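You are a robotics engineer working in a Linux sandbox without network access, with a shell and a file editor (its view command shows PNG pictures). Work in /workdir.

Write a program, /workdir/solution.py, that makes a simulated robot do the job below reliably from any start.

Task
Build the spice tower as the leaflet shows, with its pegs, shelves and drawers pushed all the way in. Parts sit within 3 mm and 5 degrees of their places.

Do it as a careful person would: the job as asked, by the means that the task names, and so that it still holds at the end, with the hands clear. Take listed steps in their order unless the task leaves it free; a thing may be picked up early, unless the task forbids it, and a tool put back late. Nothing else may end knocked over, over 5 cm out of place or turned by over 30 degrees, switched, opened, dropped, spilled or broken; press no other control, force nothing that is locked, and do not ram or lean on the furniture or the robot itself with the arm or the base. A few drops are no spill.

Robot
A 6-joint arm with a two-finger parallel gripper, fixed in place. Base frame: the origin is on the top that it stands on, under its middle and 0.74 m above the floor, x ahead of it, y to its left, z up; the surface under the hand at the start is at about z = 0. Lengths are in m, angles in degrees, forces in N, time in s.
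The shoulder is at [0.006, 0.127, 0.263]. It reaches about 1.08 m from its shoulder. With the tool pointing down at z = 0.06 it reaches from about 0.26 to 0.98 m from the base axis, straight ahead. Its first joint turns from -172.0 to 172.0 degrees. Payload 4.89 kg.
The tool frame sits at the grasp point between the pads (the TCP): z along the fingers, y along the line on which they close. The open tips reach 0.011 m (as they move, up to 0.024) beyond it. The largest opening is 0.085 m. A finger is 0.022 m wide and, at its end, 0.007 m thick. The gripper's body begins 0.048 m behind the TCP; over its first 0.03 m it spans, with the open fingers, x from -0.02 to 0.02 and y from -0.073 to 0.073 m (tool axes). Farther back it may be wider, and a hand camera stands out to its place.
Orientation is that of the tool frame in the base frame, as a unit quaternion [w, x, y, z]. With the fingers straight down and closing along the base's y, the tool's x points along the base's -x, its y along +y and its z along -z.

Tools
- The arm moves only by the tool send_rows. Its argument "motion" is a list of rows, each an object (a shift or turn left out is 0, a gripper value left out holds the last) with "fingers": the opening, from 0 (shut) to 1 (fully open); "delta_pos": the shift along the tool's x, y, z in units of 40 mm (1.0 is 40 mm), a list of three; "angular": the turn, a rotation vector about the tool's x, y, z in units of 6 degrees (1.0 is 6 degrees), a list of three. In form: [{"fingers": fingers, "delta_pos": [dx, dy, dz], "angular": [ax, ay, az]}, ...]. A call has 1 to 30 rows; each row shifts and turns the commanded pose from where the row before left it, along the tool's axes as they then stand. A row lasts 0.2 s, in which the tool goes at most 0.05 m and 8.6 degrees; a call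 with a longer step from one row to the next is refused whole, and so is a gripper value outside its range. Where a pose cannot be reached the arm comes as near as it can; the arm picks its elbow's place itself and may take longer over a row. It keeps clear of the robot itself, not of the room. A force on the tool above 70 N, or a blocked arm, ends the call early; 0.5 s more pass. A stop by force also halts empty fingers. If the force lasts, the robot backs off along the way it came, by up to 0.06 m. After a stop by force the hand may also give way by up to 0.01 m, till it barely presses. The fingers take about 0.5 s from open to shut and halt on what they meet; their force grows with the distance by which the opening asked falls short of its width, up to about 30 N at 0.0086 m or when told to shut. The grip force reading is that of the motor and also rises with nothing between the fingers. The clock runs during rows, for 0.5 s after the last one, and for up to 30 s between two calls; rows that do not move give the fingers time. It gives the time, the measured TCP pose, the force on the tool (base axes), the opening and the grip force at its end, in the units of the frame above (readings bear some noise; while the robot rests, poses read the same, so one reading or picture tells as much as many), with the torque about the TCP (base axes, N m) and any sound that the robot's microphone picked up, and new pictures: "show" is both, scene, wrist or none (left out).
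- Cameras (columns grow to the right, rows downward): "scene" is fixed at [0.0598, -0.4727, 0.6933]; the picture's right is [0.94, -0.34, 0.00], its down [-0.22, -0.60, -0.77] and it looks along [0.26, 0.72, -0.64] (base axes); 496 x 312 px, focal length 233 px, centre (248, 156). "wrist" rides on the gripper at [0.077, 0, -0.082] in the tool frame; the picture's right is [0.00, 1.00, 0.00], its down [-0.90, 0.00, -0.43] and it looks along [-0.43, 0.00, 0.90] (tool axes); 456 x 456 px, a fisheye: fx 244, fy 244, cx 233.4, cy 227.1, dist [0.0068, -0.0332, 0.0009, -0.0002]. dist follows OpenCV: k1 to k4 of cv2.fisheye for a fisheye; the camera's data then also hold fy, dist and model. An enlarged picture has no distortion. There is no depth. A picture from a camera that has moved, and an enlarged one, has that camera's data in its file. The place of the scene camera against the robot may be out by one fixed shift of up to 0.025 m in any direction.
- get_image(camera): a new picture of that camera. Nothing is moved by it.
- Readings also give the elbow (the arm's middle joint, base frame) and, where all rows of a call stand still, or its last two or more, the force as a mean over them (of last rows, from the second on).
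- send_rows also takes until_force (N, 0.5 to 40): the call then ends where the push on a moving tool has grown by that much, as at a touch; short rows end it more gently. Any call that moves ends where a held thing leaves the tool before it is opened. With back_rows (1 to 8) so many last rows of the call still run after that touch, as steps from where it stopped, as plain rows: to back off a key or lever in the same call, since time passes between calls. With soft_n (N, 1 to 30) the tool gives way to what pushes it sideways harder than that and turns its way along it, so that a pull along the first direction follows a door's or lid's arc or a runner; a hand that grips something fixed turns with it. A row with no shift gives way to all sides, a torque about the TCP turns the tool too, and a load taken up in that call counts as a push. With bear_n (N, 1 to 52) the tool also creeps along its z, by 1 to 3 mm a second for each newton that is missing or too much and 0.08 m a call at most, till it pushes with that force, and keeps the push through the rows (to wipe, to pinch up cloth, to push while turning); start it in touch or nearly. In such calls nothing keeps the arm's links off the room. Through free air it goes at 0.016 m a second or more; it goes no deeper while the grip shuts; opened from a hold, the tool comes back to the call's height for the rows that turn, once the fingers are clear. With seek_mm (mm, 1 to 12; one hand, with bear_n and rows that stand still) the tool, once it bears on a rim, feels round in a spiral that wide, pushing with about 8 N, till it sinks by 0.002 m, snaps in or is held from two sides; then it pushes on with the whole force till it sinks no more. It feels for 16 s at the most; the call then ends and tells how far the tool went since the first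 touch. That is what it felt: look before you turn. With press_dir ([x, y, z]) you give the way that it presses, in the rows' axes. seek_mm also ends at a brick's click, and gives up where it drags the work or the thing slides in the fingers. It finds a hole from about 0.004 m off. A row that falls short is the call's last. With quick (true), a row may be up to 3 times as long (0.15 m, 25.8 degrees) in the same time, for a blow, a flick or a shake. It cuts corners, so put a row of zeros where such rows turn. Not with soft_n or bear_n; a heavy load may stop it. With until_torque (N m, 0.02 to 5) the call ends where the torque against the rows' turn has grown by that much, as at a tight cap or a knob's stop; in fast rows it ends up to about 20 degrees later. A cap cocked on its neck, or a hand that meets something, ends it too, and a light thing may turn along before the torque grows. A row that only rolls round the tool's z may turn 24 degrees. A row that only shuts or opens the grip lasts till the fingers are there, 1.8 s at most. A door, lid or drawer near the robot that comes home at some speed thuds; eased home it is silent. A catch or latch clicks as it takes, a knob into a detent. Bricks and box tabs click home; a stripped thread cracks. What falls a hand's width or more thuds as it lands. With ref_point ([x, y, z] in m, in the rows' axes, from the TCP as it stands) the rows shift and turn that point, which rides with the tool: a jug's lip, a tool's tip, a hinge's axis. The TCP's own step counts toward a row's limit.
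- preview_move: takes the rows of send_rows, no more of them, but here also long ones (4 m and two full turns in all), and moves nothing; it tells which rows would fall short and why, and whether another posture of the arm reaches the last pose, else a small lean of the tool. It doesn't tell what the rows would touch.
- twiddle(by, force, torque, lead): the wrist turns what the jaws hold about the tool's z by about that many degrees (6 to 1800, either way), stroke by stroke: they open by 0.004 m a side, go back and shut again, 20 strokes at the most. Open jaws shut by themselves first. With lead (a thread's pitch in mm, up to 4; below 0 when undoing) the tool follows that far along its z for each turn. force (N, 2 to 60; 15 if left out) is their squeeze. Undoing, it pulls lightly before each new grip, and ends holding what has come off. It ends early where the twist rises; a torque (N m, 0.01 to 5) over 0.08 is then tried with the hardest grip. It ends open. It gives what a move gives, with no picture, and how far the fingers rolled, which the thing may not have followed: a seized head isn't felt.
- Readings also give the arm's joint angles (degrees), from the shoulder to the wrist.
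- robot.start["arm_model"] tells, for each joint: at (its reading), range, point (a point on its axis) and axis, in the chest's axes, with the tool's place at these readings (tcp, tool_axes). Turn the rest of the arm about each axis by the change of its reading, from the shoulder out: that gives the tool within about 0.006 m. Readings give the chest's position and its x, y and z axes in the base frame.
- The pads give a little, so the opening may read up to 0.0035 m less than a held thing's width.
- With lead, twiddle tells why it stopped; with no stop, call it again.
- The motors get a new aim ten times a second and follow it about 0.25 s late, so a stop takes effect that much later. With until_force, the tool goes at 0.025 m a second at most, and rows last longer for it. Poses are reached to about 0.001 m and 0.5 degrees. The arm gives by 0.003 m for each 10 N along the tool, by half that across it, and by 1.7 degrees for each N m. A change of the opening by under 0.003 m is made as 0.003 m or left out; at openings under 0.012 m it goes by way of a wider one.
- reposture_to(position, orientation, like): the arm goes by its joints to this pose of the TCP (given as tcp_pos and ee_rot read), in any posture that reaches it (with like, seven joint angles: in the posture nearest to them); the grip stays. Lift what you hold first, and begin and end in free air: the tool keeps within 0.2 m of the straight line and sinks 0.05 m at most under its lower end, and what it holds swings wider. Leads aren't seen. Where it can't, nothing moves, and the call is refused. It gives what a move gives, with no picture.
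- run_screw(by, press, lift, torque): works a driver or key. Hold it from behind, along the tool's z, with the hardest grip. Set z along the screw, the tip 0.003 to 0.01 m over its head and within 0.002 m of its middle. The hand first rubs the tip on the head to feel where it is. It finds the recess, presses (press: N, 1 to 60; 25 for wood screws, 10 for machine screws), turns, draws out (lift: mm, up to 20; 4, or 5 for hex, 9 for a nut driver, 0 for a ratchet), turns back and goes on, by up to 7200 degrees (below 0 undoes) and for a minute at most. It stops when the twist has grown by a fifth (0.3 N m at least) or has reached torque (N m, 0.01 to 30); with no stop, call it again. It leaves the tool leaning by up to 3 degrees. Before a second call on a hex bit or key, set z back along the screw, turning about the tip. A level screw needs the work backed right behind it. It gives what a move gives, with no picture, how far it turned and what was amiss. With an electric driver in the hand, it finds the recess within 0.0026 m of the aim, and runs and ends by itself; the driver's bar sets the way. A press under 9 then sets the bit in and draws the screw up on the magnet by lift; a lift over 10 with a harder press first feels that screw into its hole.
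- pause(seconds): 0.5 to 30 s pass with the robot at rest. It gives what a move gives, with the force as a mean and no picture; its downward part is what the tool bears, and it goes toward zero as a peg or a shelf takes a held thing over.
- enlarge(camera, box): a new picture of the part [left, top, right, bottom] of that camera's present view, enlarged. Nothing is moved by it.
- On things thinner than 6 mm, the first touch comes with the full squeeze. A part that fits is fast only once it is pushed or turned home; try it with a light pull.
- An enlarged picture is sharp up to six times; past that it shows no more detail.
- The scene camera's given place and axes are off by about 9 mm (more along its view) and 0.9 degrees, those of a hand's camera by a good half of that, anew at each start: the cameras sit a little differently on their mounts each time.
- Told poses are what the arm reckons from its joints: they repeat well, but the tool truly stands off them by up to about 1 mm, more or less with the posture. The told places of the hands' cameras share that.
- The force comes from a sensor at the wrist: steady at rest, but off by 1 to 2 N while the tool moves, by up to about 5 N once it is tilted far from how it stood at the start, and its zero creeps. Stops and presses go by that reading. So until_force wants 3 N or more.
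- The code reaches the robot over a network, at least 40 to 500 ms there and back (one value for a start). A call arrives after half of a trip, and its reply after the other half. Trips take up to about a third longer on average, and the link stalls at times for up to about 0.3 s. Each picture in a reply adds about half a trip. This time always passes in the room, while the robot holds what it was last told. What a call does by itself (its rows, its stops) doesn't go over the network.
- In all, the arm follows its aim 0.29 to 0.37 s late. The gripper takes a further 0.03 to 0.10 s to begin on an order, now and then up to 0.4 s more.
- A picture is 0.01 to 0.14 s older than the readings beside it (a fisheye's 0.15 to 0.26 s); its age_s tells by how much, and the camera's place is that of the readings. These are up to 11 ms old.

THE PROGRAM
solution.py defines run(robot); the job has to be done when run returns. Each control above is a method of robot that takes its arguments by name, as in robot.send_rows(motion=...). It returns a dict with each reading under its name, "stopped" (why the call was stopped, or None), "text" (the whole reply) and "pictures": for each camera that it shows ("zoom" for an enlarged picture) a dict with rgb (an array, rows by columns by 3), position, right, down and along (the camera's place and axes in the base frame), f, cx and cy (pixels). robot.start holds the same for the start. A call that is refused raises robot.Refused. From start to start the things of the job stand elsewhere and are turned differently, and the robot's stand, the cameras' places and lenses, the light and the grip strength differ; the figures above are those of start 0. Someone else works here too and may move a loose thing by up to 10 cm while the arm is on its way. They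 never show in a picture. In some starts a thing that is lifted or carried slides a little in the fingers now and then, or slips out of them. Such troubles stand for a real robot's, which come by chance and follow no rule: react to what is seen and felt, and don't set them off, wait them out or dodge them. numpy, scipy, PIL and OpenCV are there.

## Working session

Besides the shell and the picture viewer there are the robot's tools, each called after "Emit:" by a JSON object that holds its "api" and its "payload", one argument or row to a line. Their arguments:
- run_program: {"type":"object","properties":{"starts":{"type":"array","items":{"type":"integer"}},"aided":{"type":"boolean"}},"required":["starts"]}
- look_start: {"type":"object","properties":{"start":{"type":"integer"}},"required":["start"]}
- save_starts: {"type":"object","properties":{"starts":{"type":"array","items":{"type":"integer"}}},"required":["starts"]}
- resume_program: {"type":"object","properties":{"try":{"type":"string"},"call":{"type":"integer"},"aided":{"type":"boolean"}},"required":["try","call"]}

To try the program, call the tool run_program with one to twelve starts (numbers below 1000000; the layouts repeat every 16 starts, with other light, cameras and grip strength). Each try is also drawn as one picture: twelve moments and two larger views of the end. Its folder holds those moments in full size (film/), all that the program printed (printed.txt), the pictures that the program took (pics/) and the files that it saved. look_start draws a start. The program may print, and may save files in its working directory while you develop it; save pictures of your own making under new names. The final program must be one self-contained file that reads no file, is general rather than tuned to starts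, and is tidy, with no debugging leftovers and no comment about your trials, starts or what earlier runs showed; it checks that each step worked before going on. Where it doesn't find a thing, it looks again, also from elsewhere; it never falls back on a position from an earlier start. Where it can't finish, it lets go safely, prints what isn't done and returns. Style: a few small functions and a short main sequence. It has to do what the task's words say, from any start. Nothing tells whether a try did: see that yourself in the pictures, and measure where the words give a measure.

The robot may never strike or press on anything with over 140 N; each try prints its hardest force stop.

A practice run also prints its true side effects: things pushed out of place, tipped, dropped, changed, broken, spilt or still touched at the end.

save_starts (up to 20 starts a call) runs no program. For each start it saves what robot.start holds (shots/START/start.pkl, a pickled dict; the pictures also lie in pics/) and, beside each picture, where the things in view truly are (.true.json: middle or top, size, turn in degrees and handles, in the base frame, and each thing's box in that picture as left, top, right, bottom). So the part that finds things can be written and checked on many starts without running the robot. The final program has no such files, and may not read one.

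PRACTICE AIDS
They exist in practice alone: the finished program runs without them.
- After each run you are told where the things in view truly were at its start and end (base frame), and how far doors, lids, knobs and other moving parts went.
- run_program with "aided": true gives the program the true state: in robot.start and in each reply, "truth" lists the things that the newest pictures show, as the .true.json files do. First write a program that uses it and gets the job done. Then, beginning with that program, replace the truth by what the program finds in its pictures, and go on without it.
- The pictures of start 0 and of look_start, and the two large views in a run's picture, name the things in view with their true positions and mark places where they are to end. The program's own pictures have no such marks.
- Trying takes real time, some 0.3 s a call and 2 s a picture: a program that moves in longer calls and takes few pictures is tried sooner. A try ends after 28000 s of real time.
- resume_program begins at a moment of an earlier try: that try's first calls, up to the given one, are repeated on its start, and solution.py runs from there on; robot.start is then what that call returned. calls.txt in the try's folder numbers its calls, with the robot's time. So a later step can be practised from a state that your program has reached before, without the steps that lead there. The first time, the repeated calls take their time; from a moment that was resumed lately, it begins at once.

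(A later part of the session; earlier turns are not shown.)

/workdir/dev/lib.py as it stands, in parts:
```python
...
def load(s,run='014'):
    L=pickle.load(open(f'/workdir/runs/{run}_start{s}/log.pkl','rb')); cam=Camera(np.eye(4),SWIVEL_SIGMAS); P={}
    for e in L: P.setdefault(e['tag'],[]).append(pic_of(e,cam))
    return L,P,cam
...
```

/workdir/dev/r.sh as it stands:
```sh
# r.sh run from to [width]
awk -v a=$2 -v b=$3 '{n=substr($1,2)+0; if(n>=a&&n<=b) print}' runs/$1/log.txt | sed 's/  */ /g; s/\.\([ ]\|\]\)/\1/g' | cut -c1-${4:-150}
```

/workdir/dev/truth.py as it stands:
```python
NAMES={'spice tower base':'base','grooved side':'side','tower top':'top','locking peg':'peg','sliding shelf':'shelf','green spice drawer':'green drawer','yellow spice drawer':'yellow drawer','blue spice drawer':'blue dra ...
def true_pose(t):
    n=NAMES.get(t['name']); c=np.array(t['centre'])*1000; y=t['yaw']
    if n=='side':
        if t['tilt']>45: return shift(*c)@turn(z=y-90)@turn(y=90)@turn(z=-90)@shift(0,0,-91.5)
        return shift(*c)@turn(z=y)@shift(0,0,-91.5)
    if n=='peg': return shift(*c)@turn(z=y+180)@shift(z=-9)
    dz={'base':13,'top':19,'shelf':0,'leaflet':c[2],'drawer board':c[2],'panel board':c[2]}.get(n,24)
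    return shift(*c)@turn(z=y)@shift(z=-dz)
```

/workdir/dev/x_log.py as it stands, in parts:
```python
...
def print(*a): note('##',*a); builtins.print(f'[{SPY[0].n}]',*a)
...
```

```bash
cd /workdir && grep -n '##' runs/031_start71/log.txt | cut -c1-160; grep -n '##' runs/031_start68/log.txt | cut -c1-160; grep -n '##' runs/031_start69/log.txt | cut -c1-160
```

```text
46:[137 p57 t347] ## Setback: the peg is not where it was.
52:[149 p61 t377] ## Setback: the peg is not where it was.
58:[163 p65 t415] ## Setback: the fingers missed the peg.
64:[176 p69 t446] ## Setback: the fingers missed the peg.
203:[440 p146 t939] ## find_tower [-0.9  1.1 -0.3 -0.  -0.   0. ]
243:[558 p188 t1242] ## find_tower [ 0.  0. -0.  0. -0. -0.]
245:[558 p188 t1242] ## Setback: the tower is nowhere to be seen.
252:[570 p191 t1271] ## find_tower [ 0.9 -1.1  0.2  0.2  0.1 -0.1]
359:[779 p249 t1694] ## The tower is built.
107:[256 p91 t621] ## Setback: the peg is not where it was.
114:[269 p95 t661] ## Setback: the fingers missed the peg.
284:[604 p186 t1299] ## The tower is built.
35:[110 p47 t325] ## Setback: the fingers met something on their way to the base.
39:[120 p52 t351] ## Setback: the base is not where it was.
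288:[601 p187 t1380] ## The tower is built.
```

```bash
cd /workdir && cat dev/show2.py; python3 dev/show2.py 031_start59:130 031_start59:130r 031_start59:146 031_start59:146r; dev/r.sh 031_start71 120 200 170
```

```text
"show2.py run:i ... : pictures of several runs with the believed things drawn in (raw with r suffix)"
exec(open('/workdir/dev/lib.py').read())
ims=[]; RS={}
for a in sys.argv[1:]:
    r,i=a.split(':'); raw=i.endswith('r'); i=int(i.rstrip('r')); R=RS[r]=RS.get(r) or Run(r)
    p=R.pic(i); e=R.L[i]; T=R.things(i); n=R.L[min(i+1,len(R.L)-1)]
    it=[(t.kind.shape,t.pose) for t in T if not t.lost and t.name not in ('stand',*BOARDS) and not (t.name==e['load'])]
    if e['load']: it.append((KINDS[e['load']].shape,e['T']@(n['hold'] if n['load'] else e['hold'])))
    im=overlay(p,[] if raw else it); cv2.putText(im,f"{a} {e['tag']}",(4,14),0,.5,(255,0,255),1); ims.append(im)
tile(ims,min(3,len(ims)))
[123 p52 t310] spot base True [0.49] [ 460 -484 13] err[-1 0.8 -0.8] tilt 0.1/0
[128 p54 t325] front -89.43 [-90.0]
[129 p55 t325] confirm base [47.62] [ 0.6 -0.8 -0.6 -0.1 0.3 -0.2] err[-1.8 0 -0.7] tilt 0.4/0
[129 p55 t325] take peg 32
[132 p56 t339] confirm peg [29.7] [ 0.1 -0.4 -0 0 -0.1 0.5] err[-0.2 1.2 -0.7] tilt 0.0/0
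[134 p56 t344] ease -1.17 off [-0 -0 0 -0 0 0] F [ 0.2 -0.8 -0.2]
[135 p57 t344] confirm peg [0] [ 0 0 0 0 -0 -0] err[-0.2 1.2 -0.7] tilt 0.0/0
[137 p57 t347] ## Setback: the peg is not where it was.
[141 p59 t353] spot peg True [0.5] [ 248 -487 11] err[-0.3 0.9 -0.6] tilt 0.2/0
[141 p59 t353] take peg 32
[144 p60 t368] confirm peg [29.69] [-0.1 -0.5 -0 0 -0.1 0.5] err[-0.4 1.4 -0.7] tilt 0.3/0
[146 p60 t374] ease 0.06 off [-0.2 -0.1 -0 -0 0 0 ] F [-0.7 0.5 0.1]
[147 p61 t374] confirm peg [0] [-0 0 0 0 0 0] err[-0.4 1.4 -0.7] tilt 0.3/0
[149 p61 t377] ## Setback: the peg is not where it was.
[153 p63 t383] spot peg True [0.48] [ 248 -487 11] err[-0.5 0.9 -0.6] tilt 0.2/0
[153 p63 t383] take peg 33
[157 p64 t404] confirm peg [28.7] [-0.3 0.6 -0.1 -0 -0 -0.1] err[ 0 0.5 -0.7] tilt 0.1/0
[159 p64 t409] ease 0.12 off [ 0.3 -0.3 -0.1 0.2 0.1 0.1] F [ 0.6 -0.7 -0.6]
[160 p65 t409] confirm peg [38.68] [ 0.9 0.2 -0.1 0 0.1 0.4] err[-0.8 0.1 -0.8] tilt 0.2/0
[163 p65 t415] ## Setback: the fingers missed the peg.
[167 p67 t421] spot peg True [0.63] [ 247 -488 11] err[-0.6 0.7 -0.6] tilt 0.1/0
[167 p67 t421] take peg 32
[170 p68 t435] confirm peg [27.68] [-0.2 -0.4 -0 0.1 -0.1 0.5] err[-0.5 1.2 -0.7] tilt 0.1/0
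[172 p68 t440] ease -0.01 off [-0.3 0 0 -0.1 0 -0.1] F [ 0.2 0.4 -0.1]
[173 p69 t440] confirm peg [36.62] [ 1 0.2 -0 0 -0 0.3] err[-1.4 0.7 -0.7] tilt 0.1/0
[176 p69 t446] ## Setback: the fingers missed the peg.
[180 p71 t452] spot peg True [0.61] [ 238 -491 11] err[-0.9 1.3 -0.7] tilt 0.2/0
[180 p71 t452] take peg 178
[183 p72 t465] confirm peg [32.49] [-0.6 0.3 -0 -0 -0 -0.1] err[-0.2 1.2 -0.7] tilt 0.1/0
[185 p72 t470] ease -0.01 off [-0.1 0.2 0 -0.1 -0 -0 ] F [ 0 -0.2 -0.3]
[186 p73 t470] confirm peg [44.46] [ 0.1 0 0 -0 -0.1 0 ] err[-0.3 1.1 -0.7] tilt 0.2/0
[189 p74 t474] hold [40.3, 39.3, 40.3, 38.31, 38.31] [-0.1 -0.1 -0.1 0 -0 0 ] err[-0.3 1.5 -0.7] tilt 0.3/0
[189 p74 t474] lay_down
[192 p75 t483] hold [43.31, 43.31, 42.3, 42.3, 40.31] [-0.1 -0 -0 0 -0 0 ] err[-0.4 0.9 -0.3] tilt 0.4/1
[196 p75 t491] ease 0.48 off [ 0.1 0.4 -0.3 -0.1 0 0.1] F [-0 0.2 0.5] [-0.2 -0.3 0.1] [ 0.1 -0.2 -0.1]
[198 p75 t494] done w 24.00
```

View /workdir/view/a.png

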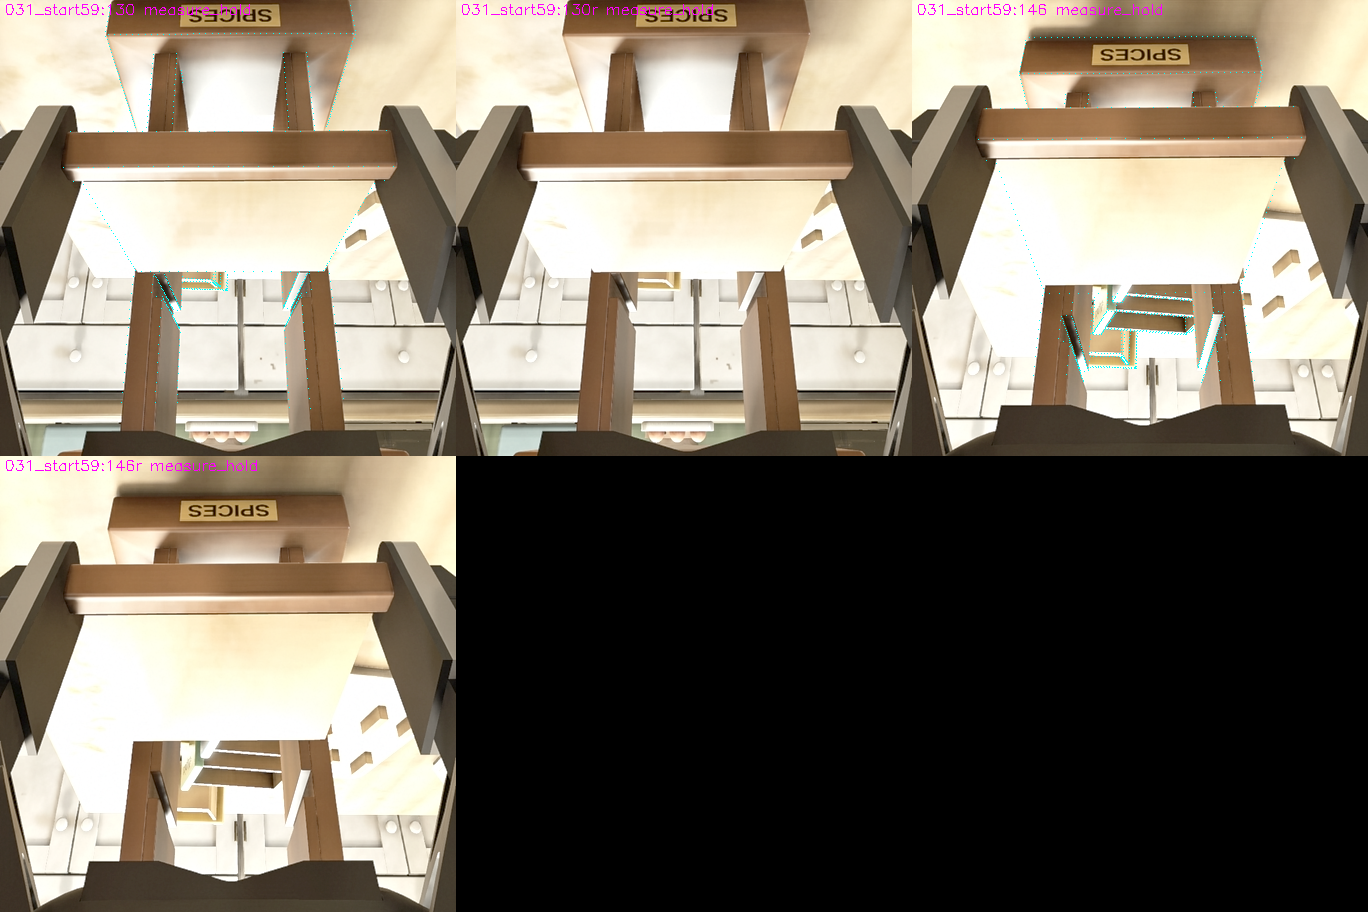

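```bash
cd /workdir && python3 - <<'EOF'
import glob,re
for f in sorted(glob.glob('runs/02[4-9]_*/log.txt')+glob.glob('runs/03*/log.txt')):
    cur=''
    for l in open(f):
        m=re.search(r'\] take (\w+)',l)
        if m: cur=m.group(1)
        m=re.search(r'hold \[([^\]]*)\]',l)
        if m and m.group(1):
            s=max(float(x) for x in m.group(1).split(','))
            if s<(12 if cur=='peg' else 23): print(f[5:-8],cur,re.sub(r'\s+',' ',re.sub(r'(\.\d\d)\d+',r'\1',l))[:170])
EOF
python3 dev/show2.py 031_start71:56 031_start71:57 031_start71:57r 031_start71:65 031_start71:69 031_start68:95; dev/r.sh 031_start68 245 290 170
```

```text
024_start48 peg [135 p54 t406] hold [9.73, 8.73, 9.73, 9.73, 9.73] [ 0. 0. 0. -0. -0. -0.] err[-0.6 -0.5 -0.6] tilt 90.1/90 
024_start48 peg [158 p61 t463] hold [11.73, 7.73, 11.73, 7.74, 6.73] [-0.2 0.1 -0.1 0. -0. -0. ] err[-0.6 0.5 -1.4] tilt 15.2/15 
024_start49 side [149 p60 t377] hold [3.21, -1.81, 19.23, 17.22, 11.2] [ 0. 0. 0. -0. 0. 0.] err[ 1.2 -5.4 24.4] tilt 89.9/90 
024_start49 side [151 p61 t381] hold [4.21, 9.33, 17.25, 15.22, 9.24] [ 0. 0. 0. -0. 0. 0.] err[-0. -5.5 24.3] tilt 90.0/90 
024_start51 peg [89 p41 t270] hold [9.62, 9.62, 9.62, 9.62, 10.62] [ 0.6 0.2 -0.8 -0. 0. -0. ] err[-0.7 0.2 -0.8] tilt 15.3/15 
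024_start57 side [156 p60 t387] hold [4.19, 4.18, 12.25, 14.27, 3.17] [ 0. 0. 0. -0. 0. 0.] err[-0.2 -8.7 25.2] tilt 90.0/90 
024_start57 side [158 p61 t390] hold [5.19, -2.82, 15.25, 13.25, 13.2] [ 0. 0. 0. -0. 0. 0.] err[-0.2 -8.6 25.2] tilt 90.0/90 
024_start57 blue [554 p165 t1149] hold [8.3, 12.37, 15.21, 8.3, 22.35] [13. -0. 17. 0.1 1.6 0.1] err[-2.5 -0.2 -0.2] tilt 1.5/0 
024_start62 peg [303 p108 t656] hold [-0.77, -0.76, -0.77, -0.77, -11.7] [-0. 0. -0. 0. 0. -0.] err[ 5.8 -132.9 1.4] tilt 0.5/0 
024_start62 blue [669 p199 t1443] hold [4.28, 10.35, 5.25, 6.27, 17.16] [-0. 0. -0. 0. 0. 0.] err[ 0.1 4.5 21.8] tilt 0.3/0 
024_start62 blue [671 p200 t1446] hold [5.27, 11.35, 7.23, 7.15, 19.35] [-0. 0. -0. 0. 0. 0.] err[-0. 4.6 21.6] tilt 0.3/1 
028_start1025 blue [536 p166 t1326] hold [0.25, 15.35, 5.27, 15.17, 19.18] [-0. 0. -0. 0. 0. 0.] err[-4.7 -0.1 23. ] tilt 0.4/0 
028_start1025 blue [538 p167 t1330] hold [4.22, 11.36, 3.24, 12.17, 20.35] [14.4 -0. 16.2 0.1 1.7 0.2] err[-1.6 -0.3 0.1] tilt 1.9/1 
028_start49 shelf [339 p113 t744] hold [4.47, 3.52, 4.48, 4.48, 17.47] [ 0. 0. 0. -0. 0. -0.] err[-0.9 0.6 16.3] tilt 0.5/12 
028_start51 peg [88 p41 t303] hold [6.62, 6.62, 6.62, 6.62, 6.62] [ 0. 0. 0. -0. -0. -0.] err[-0.5 0.5 -0.8] tilt 90.0/90 
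028_start51 peg [111 p48 t356] hold [6.62, 6.62, 7.62, 7.62, 8.62] [-0.2 0.1 0.1 0. 0. -0. ] err[ 0.3 0.7 -0.9] tilt 15.0/15 
031_start59 shelf [379 p130 t1004] hold [16.47, 16.47, 16.47, 16.47, 16.47] [ 0.4 0.1 0.2 -0.2 -1.3 -0.4] err[-0.9 -0.4 0.3] tilt 0.2/0 
031_start59 shelf [405 p138 t1071] hold [14.47, 8.47, 15.47, 14.47, 15.47] [ 0.3 0. 0.1 -0. -1. -0. ] err[-0.4 0.3 2.6] tilt 0.2/4 
031_start59 shelf [431 p146 t1139] hold [17.47, 17.47, 17.47, 17.47, 18.47] [ 0.4 0.1 0.1 0.1 -1.1 -0.5] err[-0.2 0.3 0.8] tilt 0.1/2 
031_start59 shelf [457 p154 t1206] hold [21.47, 21.47, 21.47, 21.47, 20.47] [ 0. 0. -0.1 -0.1 -1. 0.2] err[-0.1 0.1 -0.3] tilt 0.3/0 
031_start67 side [206 p84 t550] hold [3.21, 7.22, -1.8, 0.23, 13.2] [-11.5 0. 11.2 -0.2 0.2 0.1] err[ 12.1 -0.1 -36.9] tilt 90.2/131 
[245 p88 t593] ease -0.60 off [-0.4 0 -0 0.1 -0.1 0.1] F [ 0.5 -0.5 -0.1] [ 0.2 0 -0 ] [-0.3 -0 0.2] [0.4 0.1 0.1]
[247 p88 t597] done w 0.00
[251 p90 t604] tower [41.25, 41.25] [-1 -0.4 -0.6 -0.1 0.2 0 ] err[-1 -0.2 -1.2] tilt 0.2/0
[251 p90 t604] tower [39.32, 39.32] [-0.8 0.9 0 0.1 0 -0 ] err[-0.2 0.7 -1.2] tilt 0.2/0
[251 p90 t604] inspect peg [44.47, 44.47] [-0.9 -0.4 -0 -0 -0.2 0 ] err[ 0.6 0.5 -1.3] tilt 0.0/0
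[251 p90 t604] STEP 4 peg cpu 158.06
[251 p90 t604] take peg 0
[256 p91 t621] confirm peg [1.46] [0 0 0 0 0 0] err[ 93.3 -39.3 -0 ] tilt 1.0/0
[256 p91 t621] ## Setback: the peg is not where it was.
[256 p91 t621] STEP 4 peg cpu 158.64
[260 p93 t629] spot peg True [0.35] [ 327 -554 11] err[22.5 7.8 -0.6] tilt 179.9/0
[260 p93 t629] take peg 12
[263 p94 t652] confirm peg [18.69] [-0.1 0.2 -0 0 -0 -0.3] err[22.4 7.6 -0.6] tilt 179.9/0
[265 p94 t656] ease 0.78 off [-0.2 0 -0.5 -0 -0 0.1] F [ 0.5 0.1 -0.7]
[266 p95 t656] confirm peg [13.66] [-0 0.1 0 0 0 -0.3] err[22.4 7.5 -0.6] tilt 179.9/0
[269 p95 t661] ## Setback: the fingers missed the peg.
[269 p95 t661] STEP 4 peg cpu 174.11
[273 p97 t669] spot peg True [0.57] [ 256 -508 11] err[-0.1 -0.3 -0.6] tilt 0.0/0
[273 p97 t669] take peg 0
[276 p98 t678] confirm peg [43.46] [ 0.3 -0.2 -0 0 0.1 0 ] err[-0.4 -0.2 -0.6] tilt 0.0/0
[278 p98 t683] ease 0.16 off [ 0.3 -0 -0.1 0.1 -0 -0 ] F [-0.3 0 -0.8]
[279 p99 t683] confirm peg [47.43] [ 0.1 0.2 -0.1 0 0 0 ] err[-0.5 -0.4 -0.7] tilt 0.1/0
[282 p100 t686] hold [43.23, 43.23, 43.23, 43.23, 43.23] [-0.2 0 -0.1 0 0 -0 ] err[-0.1 -0 -1 ] tilt 0.1/0
[282 p100 t686] insert
[285 p101 t697] tower [34.11, 34.11] [ 0.6 -0.4 0.7 0 -0.2 0.1] err[-0.5 0.1 -0.5] tilt 0.0/0
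[286 p102 t697] hold [30.23, 29.23, 29.23, 29.23, 29.23] [-0.4 0 -0.3 -0 -0 -0 ] err[-0.5 -0.5 0.1] tilt 0.2/0
[288 p103 t700] hold [36.23, 36.23, 36.23, 36.23, 36.23] [-0.4 0 -0.4 -0 -0 -0 ] err[-0.2 0.4 0.1] tilt 0.2/0
[289 p104 t700] tower [48.14, 48.14] [-0.2 0.2 -0.4 -0 -0.1 0.1] err[-0.3 0.3 -0.9] tilt 0.0/0
```

View /workdir/view/a.png

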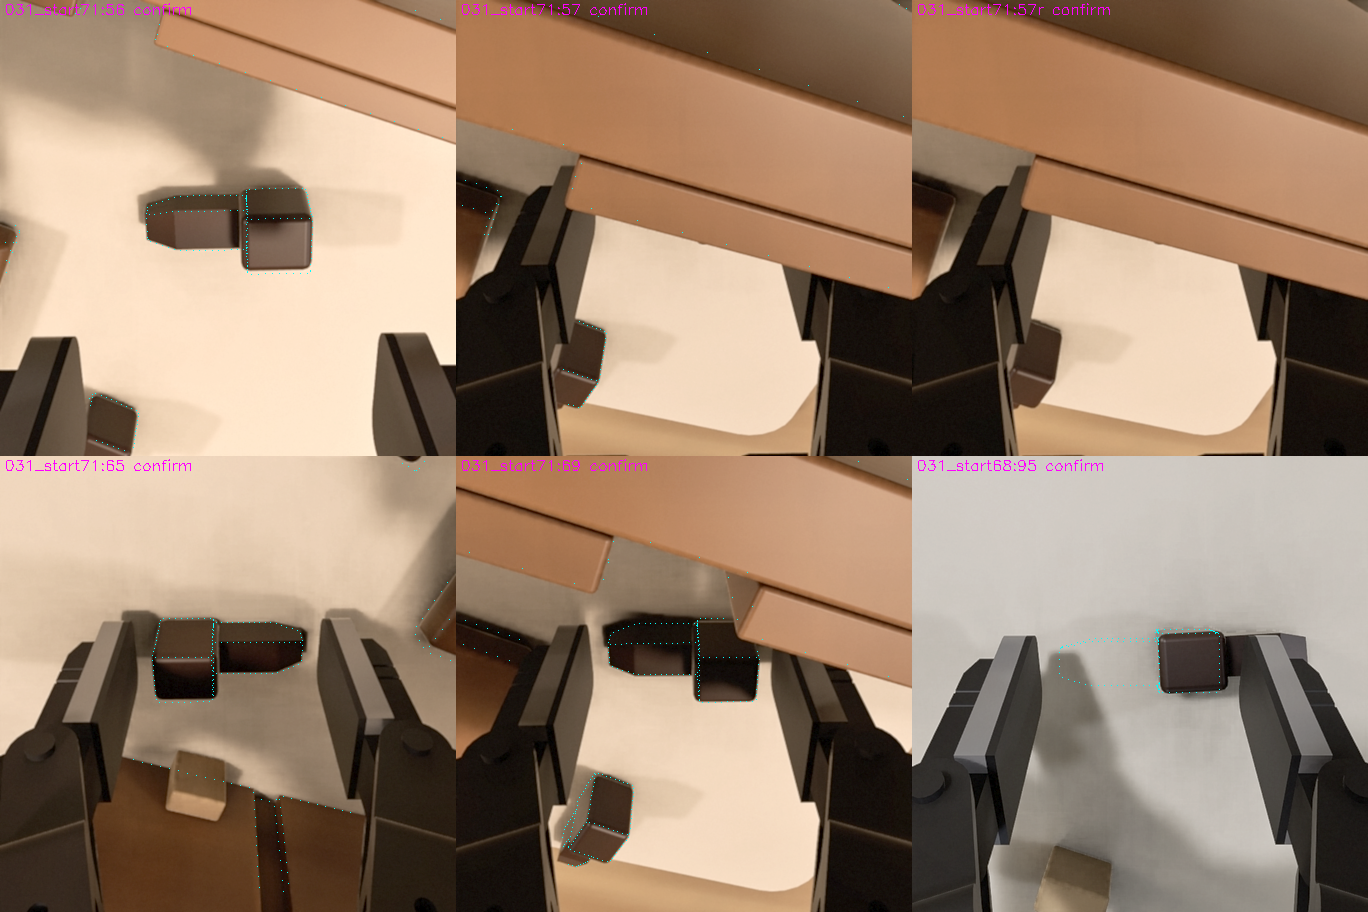

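```bash
cd /workdir && sed -n 160,178p runs/031_start71/calls.txt | cut -c1-260; dev/r.sh 031_start71 425 445 170; dev/r.sh 031_start71 520 575 170; dev/r.sh 031_start69 95 135 170
```

```text
160 409.2 s enlarge
161 411.2 s send_rows
162 412.9 s send_rows
163 415.0 s send_rows
164 417.1 s send_rows
165 417.3 s enlarge
166 421.3 s send_rows
167 421.4 s enlarge
168 431.1 s send_rows
169 435.3 s send_rows
170 435.4 s enlarge
171 437.0 s send_rows
172 440.1 s send_rows
173 440.2 s enlarge
174 442.2 s send_rows
175 444.2 s send_rows
176 446.3 s send_rows
177 448.2 s send_rows
178 448.3 s enlarge
[425 p140 t908] spot shelf True [0.51] [ 677 -382 24] err[-1.6 0.6 -0.4] tilt 0.3/0
[425 p140 t908] take shelf 2
[428 p141 t915] confirm shelf [45.61] [ 0.3 0.2 0.2 0.4 -0 -0 ] err[-1.3 0.9 -0.3] tilt 0.6/0
[430 p141 t920] ease -0.38 off [-0 0.3 0.2 -0.1 0.2 -0.1] F [-0.4 -0.7 0.4]
[431 p142 t920] confirm shelf [50.47] [ 0.1 0.2 -0.1 -0.5 -0 0 ] err[-1.2 1.1 -0.4] tilt 0.1/0
[434 p143 t924] hold [44.47, 43.47, 43.47, 44.47, 43.47] [-0.3 -0.1 -0.3 0.1 -0.8 0.5] err[-1.4 -0 0.2] tilt 1.5/1
[434 p143 t924] insert
[436 p144 t931] tower [22.13, 22.13] [ 0 -0 0 0 0 -0] err[-1.3 0.4 0.2] tilt 0.0/0
[440 p146 t939] spot tower True [0.39] [ 459 -484 71] (no truth)
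[440 p146 t939] ## find_tower [-0.9 1.1 -0.3 -0 -0 0 ]
[442 p147 t952] hold [34.47, 34.47, 35.47, 35.47, 35.47] [-0.3 -0.1 -0.3 0.1 -0.8 0.7] err[-0.3 0.8 -0.4] tilt 0.1/0
[444 p148 t955] hold [38.47, 38.47, 38.47, 38.47, 38.47] [-0.3 -0.1 -0.3 0.1 -0.7 0.8] err[-0.1 1.2 -0.6] tilt 0.2/0
[445 p149 t955] tower [24.14, 25.14] [0 0 0 0 0 0] err[-0.2 1.3 -0.1] tilt 0.0/0
[522 p170 t1122] spot tower False [0.12] [ 495 -671 114] 
[530 p174 t1150] spot tower False [0.14] [ 395 -639 114] 
[534 p176 t1161] spot tower False [0.12] [ 369 -644 115] 
[538 p178 t1174] spot tower False [0.07] [ 334 -339 117] 
[546 p182 t1201] spot tower False [0.14] [ 383 -478 117] 
[550 p184 t1213] spot tower False [0.13] [ 386 -445 113] 
[558 p188 t1242] spot tower False [-0.12] [ 591 -541 119] 
[558 p188 t1242] ## find_tower [ 0 0 -0 0 -0 -0]
[558 p188 t1242] done w 68.00
[558 p188 t1242] ## Setback: the tower is nowhere to be seen.
[558 p188 t1242] lay_down
[560 p189 t1252] hold [30.29, 31.29, 30.3, 33.29, 34.3] [-0.2 -0 0.3 -0 0.2 -0.2] err[-0.8 -0.2 -0.8] tilt 0.4/0
[564 p189 t1260] ease 1.26 off [ 0 0 -0 -0 0 -0] F [-0.5 -0 -0 ] [-0.8 0.3 -0.6] [-2.8 -0.5 -2.6]
[566 p189 t1263] done w 75.90
[566 p189 t1263] STEP 7 green drawer cpu 288.13
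[570 p191 t1271] spot tower True [0.46] [ 460 -483 71] (no truth)
[570 p191 t1271] ## find_tower [ 0.9 -1.1 0.2 0.2 0.1 -0.1]
[574 p193 t1287] spot leaflet True [0.54] [ 539 -194 133] err[-1.5 0.2 1.1] tilt 0.2/0
[97 p43 t286] spot base True [0.49] [ 415 -340 13] err[-0.2 -0.7 -0.1] tilt 0.6/0
[102 p45 t304] front -5.52 [-5.0]
[103 p46 t304] confirm base [46.58] [ 0.1 -0.4 -0.1 0.8 0.1 -0.1] err[-0.3 -1.3 -0.2] tilt 0.8/0
[103 p46 t304] take base 0
[106 p47 t317] confirm base [30.55] [ 0.1 0.9 -0.2 -0.3 0 0 ] err[-0.1 -0.3 -0.4] tilt 0.4/0
[108 p47 t322] stop stopped in row 10: the force on the tool changed by as much None
[108 p47 t322] ease 6.13 off [ 0 0 -0 0 0 0] F [ 0.2 -0 -0.9]
[110 p47 t325] ## Setback: the fingers met something on their way to the base.
[114 p49 t332] spot base True [0.55] [ 415 -339 13] err[-0.2 0.7 -0.6] tilt 0.3/0
[119 p51 t351] front -2.22 [-2.0]
[120 p52 t351] confirm base [2.56] [-0 0 0 0 0 0] err[-0.1 0.8 -0.1] tilt 0.0/0
[120 p52 t351] ## Setback: the base is not where it was.
[124 p54 t363] spot base True [0.45] [ 367 -300 13] err[-0.4 0.5 -0.6] tilt 0.3/0
[130 p56 t387] front -2.20 [-2.0]
[131 p57 t387] confirm base [43.63] [ 0.5 0.7 -0.5 0.2 0.2 0 ] err[ 0.1 1.1 -0.5] tilt 0.2/0
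[131 p57 t387] take base 0
[134 p58 t402] confirm base [28.55] [-0.3 -1.2 -0.1 -0.1 -0.1 -0.2] err[-0.3 -0.1 -0.6] tilt 0.1/0
```

```bash
cd /workdir && cat src/e_vision.py
```

```text
# ---------------------------------------------------------------- seeing

BINS = 12    # edge directions that are told apart
RANDOM = np.random.default_rng(0)
TINTS = {    # middles and half widths of lightness, warmth and redness, all from the logs of the colours
    'white': ((5.35, 0.09, -0.03), (0.65, 0.11, 0.06)), 'pale': ((5.1, 0.37, -0.085), (0.7, 0.13, 0.06)),
    'brown': ((4.7, 0.53, 0.01), (0.8, 0.24, 0.075)), 'black': ((4.1, 0.22, 0.03), (0.75, 0.18, 0.12)),
    'blue': ((5.0, -0.2, -0.05), (0.9, 0.25, 0.09)), 'green': ((5.0, 0.1, -0.42), (0.9, 0.2, 0.23)),
    'yellow': ((5.1, 0.6, -0.4), (1.0, 0.24, 0.22))}
LIGHTS = [(0.62, -0.09), (1, -0.1), (1, -0.01), (1, 0.08)]    # share and cast of the warmth: glaring, cool, plain, warm
HUES = np.float32([[1 / 3, 1, 1], [1 / 3, 0, -2], [1 / 3, -1, 1]])    # turns tones into lightness, warmth and redness
MOUNT_SIGMAS = np.array([4, 4, 9, 0.5, 0.5, 0.5])       # how far the camera may sit off, in its own axes
SWIVEL_SIGMAS = np.array([0.4, 0.3, 0.4, 0.5, 0.5, 0.5])  # what is left of that about the TCP once the pads are seen
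ARM_SIGMAS = np.array([0.7, 0.7, 0.7, 0.12, 0.12, 0.12])


def toned(colours):
    return np.log(np.float32(colours) + 30)


def colour_of(hue):
    return np.exp(hue @ inv(HUES)) - 30


def tinted(tones, tint, gains):
    """How well the tones go with the tint under each of the lights, from -1 to 1. They may be cut off at white."""
    middle, widths = np.float32(TINTS[tint])
    fits = []
    for share, cast in LIGHTS:
        own = toned(gains * colour_of(middle * (1, share, 1) + (0.4 * (1 - share), cast, 0.2 * cast)))
        cut_off = (own + (tones - own).max(-1, keepdims=True) - toned(255)).clip(0)
        fits.append(3.5 - 3 * norm((tones + cut_off - own) @ HUES / widths, axis=-1))
    return np.clip(fits, -1, 1)


def edge_strengths(tones):
    """For each direction of the normal, how sharp a straight edge runs through each pixel (0 to 1)."""
    gx, gy = (cv2.Sobel(tones, -1, *order, scale=1 / 8) for order in ((1, 0), (0, 1)))
    v, u = np.mgrid[-4:5, -4:5]
    maps = []
    for angle in np.arange(BINS) * np.pi / BINS:
        c, s = float(np.cos(angle)), float(np.sin(angle))
        line = np.exp(-2 * (u * c + v * s) ** 2 - (v * c - u * s) ** 2 / 10)
        slope = cv2.filter2D(gx * c + gy * s, -1, line / line.sum())
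        slope = np.sqrt(cv2.transform(slope * slope, np.ones((1, 3))))
        maps.append((slope - cv2.GaussianBlur(slope, (0, 0), 3)).clip(0))
    maps = np.array(maps)
    maps = (maps - 0.6 * np.roll(maps, BINS // 2, 0) - 0.3 * maps.max(0)).clip(0)
    return maps / (maps + 0.012)


def votes(strengths, slack):
    """How much more of an edge there is within the slack of each pixel than all around."""
    disc = cv2.getStructuringElement(cv2.MORPH_ELLIPSE, (2 * slack + 1,) * 2)
    spread = (cv2.blur(cv2.dilate(strength, disc), (slack | 1,) * 2) for strength in strengths)
    return np.array([image - cv2.blur(image, (8 * slack + 9,) * 2) for image in spread])


def direction_bins(ways):
    return np.round(np.arctan2(ways[..., 0], -ways[..., 1]) * BINS / np.pi).astype(int) % BINS


def sample(image, pixels):
    pixels = (pixels - 0.5).astype(np.float32)
    return cv2.remap(image, pixels[..., 0], pixels[..., 1], cv2.INTER_LINEAR, borderMode=cv2.BORDER_REPLICATE)


@dataclass
class Camera:
    lens: np.ndarray             # its pose in the tool frame
    sigmas: np.ndarray           # how far it may still be off in one picture
    gains: tuple = (1, 1, 1)     # how much brighter than usual its red, green and blue are


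class Picture:
    """A picture of the wrist camera, with the pose and opening of the hand that took it."""

    def __init__(self, data, camera, tool, width):
        self.focal, self.centre, self.dist = data['f'], np.array([data['cx'], data['cy']]), data.get('dist')
        self.camera, self.tool, self.width = camera, tool, width
        self.hand = [(hand_shape(round(width), False), tool)]
        self.tones = cv2.GaussianBlur(toned(data['rgb']), (0, 0), 0.7)
        self.cache = {}

    @property
    def pose(self):
        return self.tool @ self.camera.lens

    @property
    def eye(self):
        return self.pose[:3, 3]

    def votes(self, slack):
        if slack not in self.cache:
            self.cache[slack] = votes(self.votes(0), slack) if slack else edge_strengths(self.tones)
        return self.cache[slack]

    def colours(self, points):
        return sample(self.tones, self.pixels(points)[None])[0]

    def pixels(self, points):
        local = apply(inv(self.pose), points)
        if self.dist is None:
            return self.centre + self.focal * local[..., :2] / local[..., 2:].clip(1)
        angle = np.arctan2(norm(local[..., :2], axis=-1, keepdims=True), local[..., 2:]).clip(max=1.5)
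        return self.centre + self.focal * unit(local[..., :2]) * angle * np.polyval([*self.dist[::-1], 1], angle ** 2)

    def shows(self, points, others=()):
        """Which points are in the frame and not behind the hand or the other (shape, pose) pairs."""
        pixels = self.pixels(points)
        seen = ((pixels > 4) & (pixels < np.subtract(self.tones.shape[1::-1], 4))).all(1)
        if self.dist is not None:
            seen &= norm(pixels - self.centre, axis=1) < self.focal
        for shape, pose in (*self.hand, *others):
            seen[seen] = ~shape.hides(apply(inv(pose), points[seen]), apply(inv(pose), self.eye), 0.5)
        return seen

    def shows_of(self, shape, pose, points, others=()):
        """Which of these points of a shape, given in its own axes, can be seen."""
        seen = self.shows(apply(pose, points), others)
        seen[seen] = ~shape.hides(points[seen], apply(inv(pose), self.eye), -0.1)
        return seen


class Outline:
    """The edges of a shape that a picture should show, and how they move with its pose."""

    def __init__(self, shape, pose, picture, others):
        seen = picture.shows_of(shape, pose, shape.points, others)
        points = shape.points[seen]
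        self.picture, self.pixels = picture, picture.pixels(apply(pose, points))
        self.rates = np.stack([(picture.pixels(apply(pose @ step(change), points)) - self.pixels) * 100
                               for change in np.eye(6) / 100], axis=-1)
        ways = np.einsum('nij,nj->ni', self.rates[..., :3], shape.ways[seen])
        self.scale = picture.focal / norm(apply(pose, shape.middle) - picture.eye)
        self.weights = (norm(ways, axis=1) / self.scale).clip(max=1)
        self.normals, self.bins = unit(ways)[:, ::-1] * [-1, 1], direction_bins(ways)
        self.across = np.einsum('ni,nij->nj', self.normals, self.rates)
        self.crosswise = self.weights * ((self.bins - np.bincount(self.bins, self.weights, BINS).argmax() + 1) % BINS > 2)
        self.shares = self.weights / (self.weights.sum() + 3) + self.crosswise / (self.crosswise.sum() + 3)

    def votes(self, changes, slack, some=slice(None)):
        """The picture's votes for some of the edge points after each of the pose changes."""
        maps = self.picture.votes(slack)
        pixels = np.float32(self.pixels[some, :, None]) + np.float32(self.rates[some]) @ np.float32(changes).T
        u, v = (pixels[:, k].astype(np.int32).clip(0, maps.shape[2 - k] - 1) for k in (0, 1))
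        return maps.take((np.int32(self.bins[some, None]) * maps.shape[1] + v) * maps.shape[2] + u)

    def offsets(self, reach):
        """How far from each edge point the picture has an edge, and how trusty that is."""
        steps = np.arange(-reach - 2, reach + 3)
        line = self.pixels[:, None] + steps[:, None] * self.normals[:, None]
        along = self.normals[:, None, ::-1] * [1, -1]
        profile = np.mean([sample(self.picture.tones, line + side * along) for side in (-2, 0, 2)], axis=0)
        slope = norm(profile[:, 2:] - profile[:, :-2], axis=-1) / 2
        before, here, after = slope[:, :-2], slope[:, 1:-1], slope[:, 2:]
        merit = (here >= np.maximum(before, after)) * here / (here + 0.08) * np.exp(-(steps[2:-2] / reach) ** 2)
        best = np.arange(len(merit)), merit.argmax(1)
        fine = (before - after)[best] / (2 * (before - 2 * here + after)[best].clip(max=-1e-6))
        sharp = (merit[best] > 0) * here[best] ** 2 / (here[best] ** 2 + 0.04 ** 2)
        return steps[2:-2][best[1]] + fine.clip(-0.5, 0.5), sharp * self.weights / (1 + self.scale) ** 2


def doubt_about(frame, *sigmas):
    """The covariance of a pose that is unsure by the six sigmas along and about a frame's axes."""
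    ways = np.kron(np.eye(2), frame[:3, :3])
    ways[:3, 3:] = np.radians(np.cross(frame[:3, 3], frame[:3, :3].T).T)
    return ways @ np.diag(np.square(sigmas)) @ ways.T


@dataclass
class Match:
    pose: np.ndarray
    doubt: np.ndarray    # the covariance of a change of the pose, in its own axes
    support: float = 0   # how well the pictures bear out its edges, the crosswise ones too; about 0 to 0.6
    seen: float = 0      # the share of all its edges that was in view


def best_guess(outlines, doubt):
    """The likeliest change of pose, by trying many at random around the best ones so far."""
    pool, spread, weight = np.zeros((1, 6)), doubt, inv(doubt)
    some = slice(None, None, 1 + sum(len(outline.pixels) for outline in outlines) // 300)
    for _ in range(4):
        changes = np.vstack([pool, pool[RANDOM.integers(len(pool), size=1500)]
                             + RANDOM.multivariate_normal(np.zeros(6), spread, 1500, method='eigh')])
        merits = 0
        for outline in outlines:
            scatter = np.sqrt(np.einsum('ni,ij,nj->n', outline.across, spread, outline.across).mean())
            merits += outline.shares[some] @ outline.votes(changes, 2 ** int(np.log2(scatter / 2.5).clip(0, 3)), some)
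        merits /= sum(outline.shares[some].sum() for outline in outlines)
        pool = changes[np.argsort(0.004 * ((changes @ weight) * changes).sum(1) - merits)[:40]]
        spread = spread * 0.2
    return pool[0]


def fit(shape, guess, doubt, pictures, others=()):
    """Fits the shape's edges to the pictures, starting from a guess with that covariance."""
    change, known = np.zeros(6), inv(doubt)
    for reach in (0, 4, 3, 2):
        outlines = [Outline(shape, guess @ step(change), picture, others) for picture in pictures]
        outlines = [outline for outline in outlines if len(outline.pixels) >= 12]
        if not outlines:
            return Match(guess, doubt)
        if not reach:
            change = best_guess(outlines, doubt)
            continue
        (offsets, trust), move = np.hstack([outline.offsets(reach) for outline in outlines]), np.zeros(6)
        across = np.vstack([outline.across for outline in outlines])
        for _ in range(4):
            weights = trust / (1 + (3 * (offsets - across @ move) / reach) ** 2)
            known = inv(doubt) + across.T * weights @ across
            move = np.linalg.solve(known, across.T @ (weights * offsets) - inv(doubt) @ change)
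        change = change + move
    found = np.hstack([outline.votes([move], 1 + (outline.scale > 2.5))[:, 0] for outline in outlines])
    weights = np.hstack([(outline.weights, outline.crosswise) for outline in outlines])
    return Match(guess @ step(change), inv(known), (weights @ found / (weights.sum(1) + 3)).min(),
                 len(found) / len(shape.points) / len(pictures))


def fit_plainest(shape, guess, doubts, pictures, others=()):
    """Fits with each of the ever wider covariances; a wider one has to fit clearly better to win."""
    matches = [fit(shape, guess, doubt, pictures, others) for doubt in doubts]
    return matches[np.argmax([match.support - 0.03 * np.sqrt(rank) for rank, match in enumerate(matches)])]


def paint_support(kind, pose, pictures, others=()):
    """How well the colours go with the thing at this pose, from -1 to 1."""
    means = []
    for tint, points in kind.paint.items():
        seen = np.hstack([picture.shows_of(kind.shape, pose, points, others) for picture in pictures])
        tones = np.vstack([picture.colours(apply(pose, points)) for picture in pictures])
        means.append(tinted(tones, tint, pictures[0].camera.gains) @ seen / (seen.sum() + 0.5))
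    return np.min(means, axis=0).max()


def overhead(pictures, corner, cells, cell, height, tints, others):
    """Edge votes, and the fit of each tint, on a level grid, as means over the pictures that show a cell."""
    v, u = np.mgrid[:cells, :cells]
    points = np.dstack([corner[0] + u * cell, corner[1] + v * cell, np.full(u.shape, height)])
    total, count, coarse = 0, 0, points[2::5, 2::5]
    for picture in pictures:
        shown = cv2.resize(np.float32(picture.shows(coarse.reshape(-1, 3), others).reshape(coarse.shape[:2])), u.shape)
        blur = 0.4 * cell * picture.focal / norm(points[cells // 2, cells // 2] - picture.eye)
        tones = sample(cv2.GaussianBlur(picture.tones, (0, 0), blur), picture.pixels(points))
        total += shown * np.vstack([votes(edge_strengths(tones), 1), *[tinted(tones, tint, picture.camera.gains) for tint in tints]])
        count += shown
    return np.split(np.int16(200 * total / count.clip(1)), BINS + len(LIGHTS) * np.arange(len(tints)))


def off_the_table(pictures, corner, cells, cell):
    """Which cells of a level grid are neither pale nor white, nor amid such ground."""
    v, u = np.mgrid[-80:cells * cell + 80:5, -80:cells * cell + 80:5]
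    points = np.c_[corner[0] + u.ravel(), corner[1] + v.ravel(), np.zeros(u.size)]
    light = False
    for picture, tint in itertools.product(pictures, ('pale', 'white')):
        tones = sample(picture.tones, picture.pixels(points).reshape(*u.shape, 2))
        light |= picture.shows(points).reshape(u.shape) & (tinted(tones, tint, picture.camera.gains).max(0) > 0)
    table = cv2.morphologyEx(cv2.medianBlur(np.uint8(light), 5), cv2.MORPH_CLOSE,
                             cv2.getStructuringElement(cv2.MORPH_ELLIPSE, (31, 31)))
    return cv2.resize(table[16:-16, 16:-16], (cells, cells)) == 0


def scan(kind, lie, pictures, centre, reach, others):
    """The poses near the centre at which a thing, lying so, best explains what is seen from above, the best first."""
    shape, up = kind.shape, lie[2, :3]
    cell = min(shape.radius / 20, 2.5 if shape.radius < 150 else 6)
    cells, rim, corner = int(2 * reach / cell), int(1.15 * shape.radius / cell) + 2, np.array(centre[:2]) - reach

    def uppermost(points):
        return ~shape.hides(points + 0.5 * up, 1e5 * up, 0.1)

    edges = np.flatnonzero((abs(shape.ways @ up) < 0.6) & uppermost(shape.points))
    edges = edges[::1 + len(edges) // 120]
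    groups = [apply(lie, shape.points[edges])] + [apply(lie, points[uppermost(points)]) for points in kind.paint.values()]
    top = groups[0][:, 2].max()

    @lru_cache(maxsize=None)
    def maps(level):
        return overhead(pictures, corner - rim * cell, cells + 2 * rim, cell, top - 3 * cell * level, kind.paint, others)

    def mean(group, yaw, layers):
        total = 0
        offsets = apply(turn(z=yaw), groups[group]) / cell * (1, 1, -1 / 3) + (rim, rim, top / cell / 3)
        for (u, v, level), layer in zip(offsets.round().astype(int).tolist(), layers):
            total += maps(level)[group][layer, v:v + cells, u:u + cells]
        return total / np.float32(200 * len(groups[group]))

    scores = np.zeros((72, cells, cells), np.float32)
    for k in range(72):
        paints = [mean(group, 5 * k, itertools.repeat(slice(None))) for group in range(1, len(groups))]
        scores[k] = mean(0, 5 * k, direction_bins(shape.ways[edges] @ (turn(z=5 * k) @ lie)[:3, :3].T))
        scores[k] += 0.4 * np.min(paints, axis=0).max(0).clip(max=0.7)
    scores[:, off_the_table(pictures, corner, cells, cell)] = -1
    for _ in range(16):
        k, v, u = np.unravel_index(scores.argmax(), scores.shape)
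        yield shift(*corner + cell * np.array([u, v])) @ turn(z=5 * k) @ lie
        scores[np.arange(k - 5, k + 6) % 72, max(v - 8, 0):v + 9, max(u - 8, 0):u + 9] = -1


def lying(shape, lie, height):
    """The pose of a shape that is turned so and rests at that height, its middle over the origin."""
    return shape.set_on(shift(*-apply(lie, shape.middle)) @ lie, height)


def scenery(things):
    """The (shape, pose) pairs of those things that may stand in the way of a look."""
    return [(thing.kind.shape, thing.pose) for thing in things if thing.name not in BOARDS]


def doubt_at_rest(shape, pose, *sigmas):
    """The covariance of a pose that is unsure along and about the base frame's axes through the shape's middle."""
    return doubt_about(inv(pose) @ shift(*apply(pose, shape.middle)), *sigmas)


def apart(shape, matches):
    """Of the sorted ratings and poses, those that are the best at their place."""
    middles = np.array([apply(match[1], shape.middle) for match in matches])
    return [match for k, match in enumerate(matches) if (norm(middles[:k] - middles[k], axis=1) > 25).all()]


def recognise(kind, pictures, centre, reach, things):
    """Ratings and poses, the best first, of what looks like this kind and is none of the known things."""
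    shape, small = kind.shape, kind.shape.radius < 150
    others = scenery(things)
    tall = [other for other in others if other[0].radius > 150]
    rivals = others if small else [(thing.kind.shape, thing.pose) for thing in things]

    def rated(guess, odds, sigmas):
        match = fit(shape, guess, doubt_at_rest(shape, guess, *sigmas), pictures, others)
        return match.support + 0.25 * min(paint_support(kind, match.pose, pictures, others), 0.3) + odds, match.pose, odds

    def best(matches):
        boards = [(GROUND, thing.pose) for thing in things if thing.name in BOARDS]
        matches = [(rating - 0.15 * (small and any(collide(shape, pose, *other) for other in others)), pose, odds)
                   for rating, pose, odds in matches
                   if not (small and (shape.foot(pose) < -4 or any(collide(shape, pose, *board) for board in boards)))]
        return sorted(matches, key=lambda match: -match[0])

    level = []
    for rank, lie in enumerate(kind.lies):
        fresh = (pose for pose in scan(kind, lying(shape, lie, np.mean(kind.floors)), pictures, centre, reach, tall)
                 if not any(encloses(*rival, apply(pose, shape.middle)) for rival in rivals))
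        level += [rated(guess, -0.005 * rank, (3, 3, 5, 0.5, 0.5, 3) if small else (6, 6, 1, 0.2, 0.2, 3))
                  for guess in itertools.islice(fresh, 2 + 5 // (1 + rank))]
    matches = sorted(level, key=lambda match: -match[0])
    for _, pose, odds in matches[:4] + level[:2] + apart(shape, matches)[1:reach // 40] if small else []:
        floor = min(kind.floors, key=lambda height: abs(height - shape.foot(pose)))
        matches += [rated(shape.set_on(pose, floor - 0.4), odds + 0.02, (1, 1, 0.3, 0.5, 0.5, 1)),
                    rated(pose, odds - 0.03, (4, 4, 4, 6, 6, 4)), rated(pose, odds - 0.04, (4, 4, 4, 15, 15, 6))]
    for rating, pose, odds in best(matches)[:3] + apart(shape, best(matches))[1:reach // 60] if small else []:
        matches += [rated(pose, min(odds, -0.04), (4, 4, 6, 5, 5, 3))] if rating < 0.45 else []
    return [match[:2] for match in best(matches)]


def collide(shape, pose, other, place):
    """Whether two shapes, each at its pose, reach well into each other."""
    return norm(apply(pose, shape.middle) - apply(place, other.middle)) < shape.radius + other.radius and min(
        other.distance(apply(inv(place) @ pose, shape.points)).min(), shape.distance(apply(inv(pose) @ place, other.points)).min()) < -4.5


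def encloses(shape, pose, point):
    local = apply(inv(pose), point)
    return ((local > shape.low - 2) & (local < shape.high + 2)).all()


def calibrate_on_table(camera, pictures):
    """Finds the camera's colour gains from the table, which is the commonest pale thing in the pictures."""
    points = box(tuple(range(100, 900, 15)), tuple(range(-900, 500, 15)), (0,))
    seen = np.vstack([picture.colours(points[picture.shows(points)]) for picture in pictures]) @ HUES
    hue = usual = np.array(TINTS['pale'][0])
    for spread in np.linspace(1, 0.5, 8):
        hue = np.average(seen, 0, np.exp(-norm((seen - hue) / (0.4, 0.16, 0.1) / spread, axis=1) ** 2))
    camera.gains = colour_of(hue) / colour_of(usual)


def calibrate_on_pads(camera, pictures):
    """Finds where the camera sits from the finger pads in its pictures."""
    for picture, share in zip(map(copy, pictures), (1, 0.4, 0.2)):
        picture.hand = []
        match = fit(pad_shape(picture.width), picture.tool, doubt_about(camera.lens, *share * MOUNT_SIGMAS), [picture])
        camera.lens = inv(match.pose) @ picture.tool @ camera.lens


def calibrate_on_base(camera, pictures, base):
    """Finds how the camera is turned from pictures of the base. Gives the base's pose and the worst misfit."""
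    start, base_sigmas = camera.lens, np.array([6, 6, 1, 0.1, 0.1, 3])
    for share in (1, 0.5, 0.25):
        views, flat = [], levelled(base)
        for picture in pictures:
            doubt = doubt_about(inv(flat) @ picture.tool, *ARM_SIGMAS + share * SWIVEL_SIGMAS) + np.diag((share * base_sigmas) ** 2)
            match = fit(BASE.shape, flat, doubt, [picture])
            weight = np.linalg.cholesky(inv(match.doubt + doubt_about(inv(flat) @ picture.tool, *0.6 * ARM_SIGMAS))).T
            views.append((picture.tool, inv(picture.tool @ camera.lens) @ match.pose, weight))

        def misfits(x):
            return np.concatenate([weight @ between(tool @ step(x[:6]) @ start @ seen, flat @ step(x[6:]))
                                   for tool, seen, weight in views] + [x / np.r_[SWIVEL_SIGMAS, base_sigmas]])

        result = least_squares(misfits, np.zeros(12), loss='soft_l1')
        camera.lens, base = step(result.x[:6]) @ start, flat @ step(result.x[6:])
    camera.sigmas = ARM_SIGMAS
    return base, abs(result.fun).max()
```

```bash
cd /workdir && dev/r.sh 031_start71 495 522 170; python3 - <<'EOF'
exec(open('/workdir/dev/lib.py').read())
L=pickle.load(open('/workdir/runs/031_start71/log.pkl','rb'))
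print([(i,e['tag'],round(e['w'],1)) for i,e in enumerate(L) if 63<=i<=71 or 160<=i<=168])
EOF
python3 dev/show2.py 031_start71:144 031_start71:144r 031_start71:164 031_start71:165 031_start71:166 031_start69:47
```

```text
[497 p159 t1059] confirm green drawer [42.39] [-0.5 0.2 -0.4 -0.1 0 -0.1] err[-1.6 -1 -1 ] tilt 0.3/0
[499 p159 t1064] ease 0.63 off [-0 -0.1 -0.4 0.1 0.2 -0 ] F [ 0.5 0.5 -0.4]
[500 p160 t1064] confirm green drawer [33.33] [ 0 0.8 0 -0.2 -0 -0.1] err[-2 -1.8 -1 ] tilt 0.3/0
[503 p161 t1068] hold [32.29, 31.3, 33.29, 34.29, 38.29] [-0.1 -0 0.2 -0 0.1 -0.1] err[-0.4 0.5 -0.6] tilt 0.6/0
[503 p161 t1068] insert
[506 p162 t1078] tower [25.08, 24.08] [ 0 0 -0 0 -0 -0] err[-0.1 0.5 -0.2] tilt 0.2/0
[510 p164 t1084] spot tower False [0.1] [ 460 -483 71] 
[518 p168 t1110] spot tower False [0.13] [ 469 -670 114] 
[522 p170 t1122] spot tower False [0.12] [ 495 -671 114] 
[(63, 'spot', 48.1), (64, 'confirm', 48.1), (65, 'confirm', 48.1), (66, 'spot', 48.1), (67, 'spot', 48.1), (68, 'confirm', 48.1), (69, 'confirm', 48.1), (70, 'spot', 48.1), (71, 'spot', 48.1), (160, 'confirm', 75.9), (161, 'measure_hold', 68.0), (162, 'measure_tower', 68.0), (163, 'spot', 68.0), (164, 'spot', 68.0), (165, 'find_tower', 68.0), (166, 'find_tower', 68.0), (167, 'spot', 68.0), (168, 'spot', 68.0)]
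```

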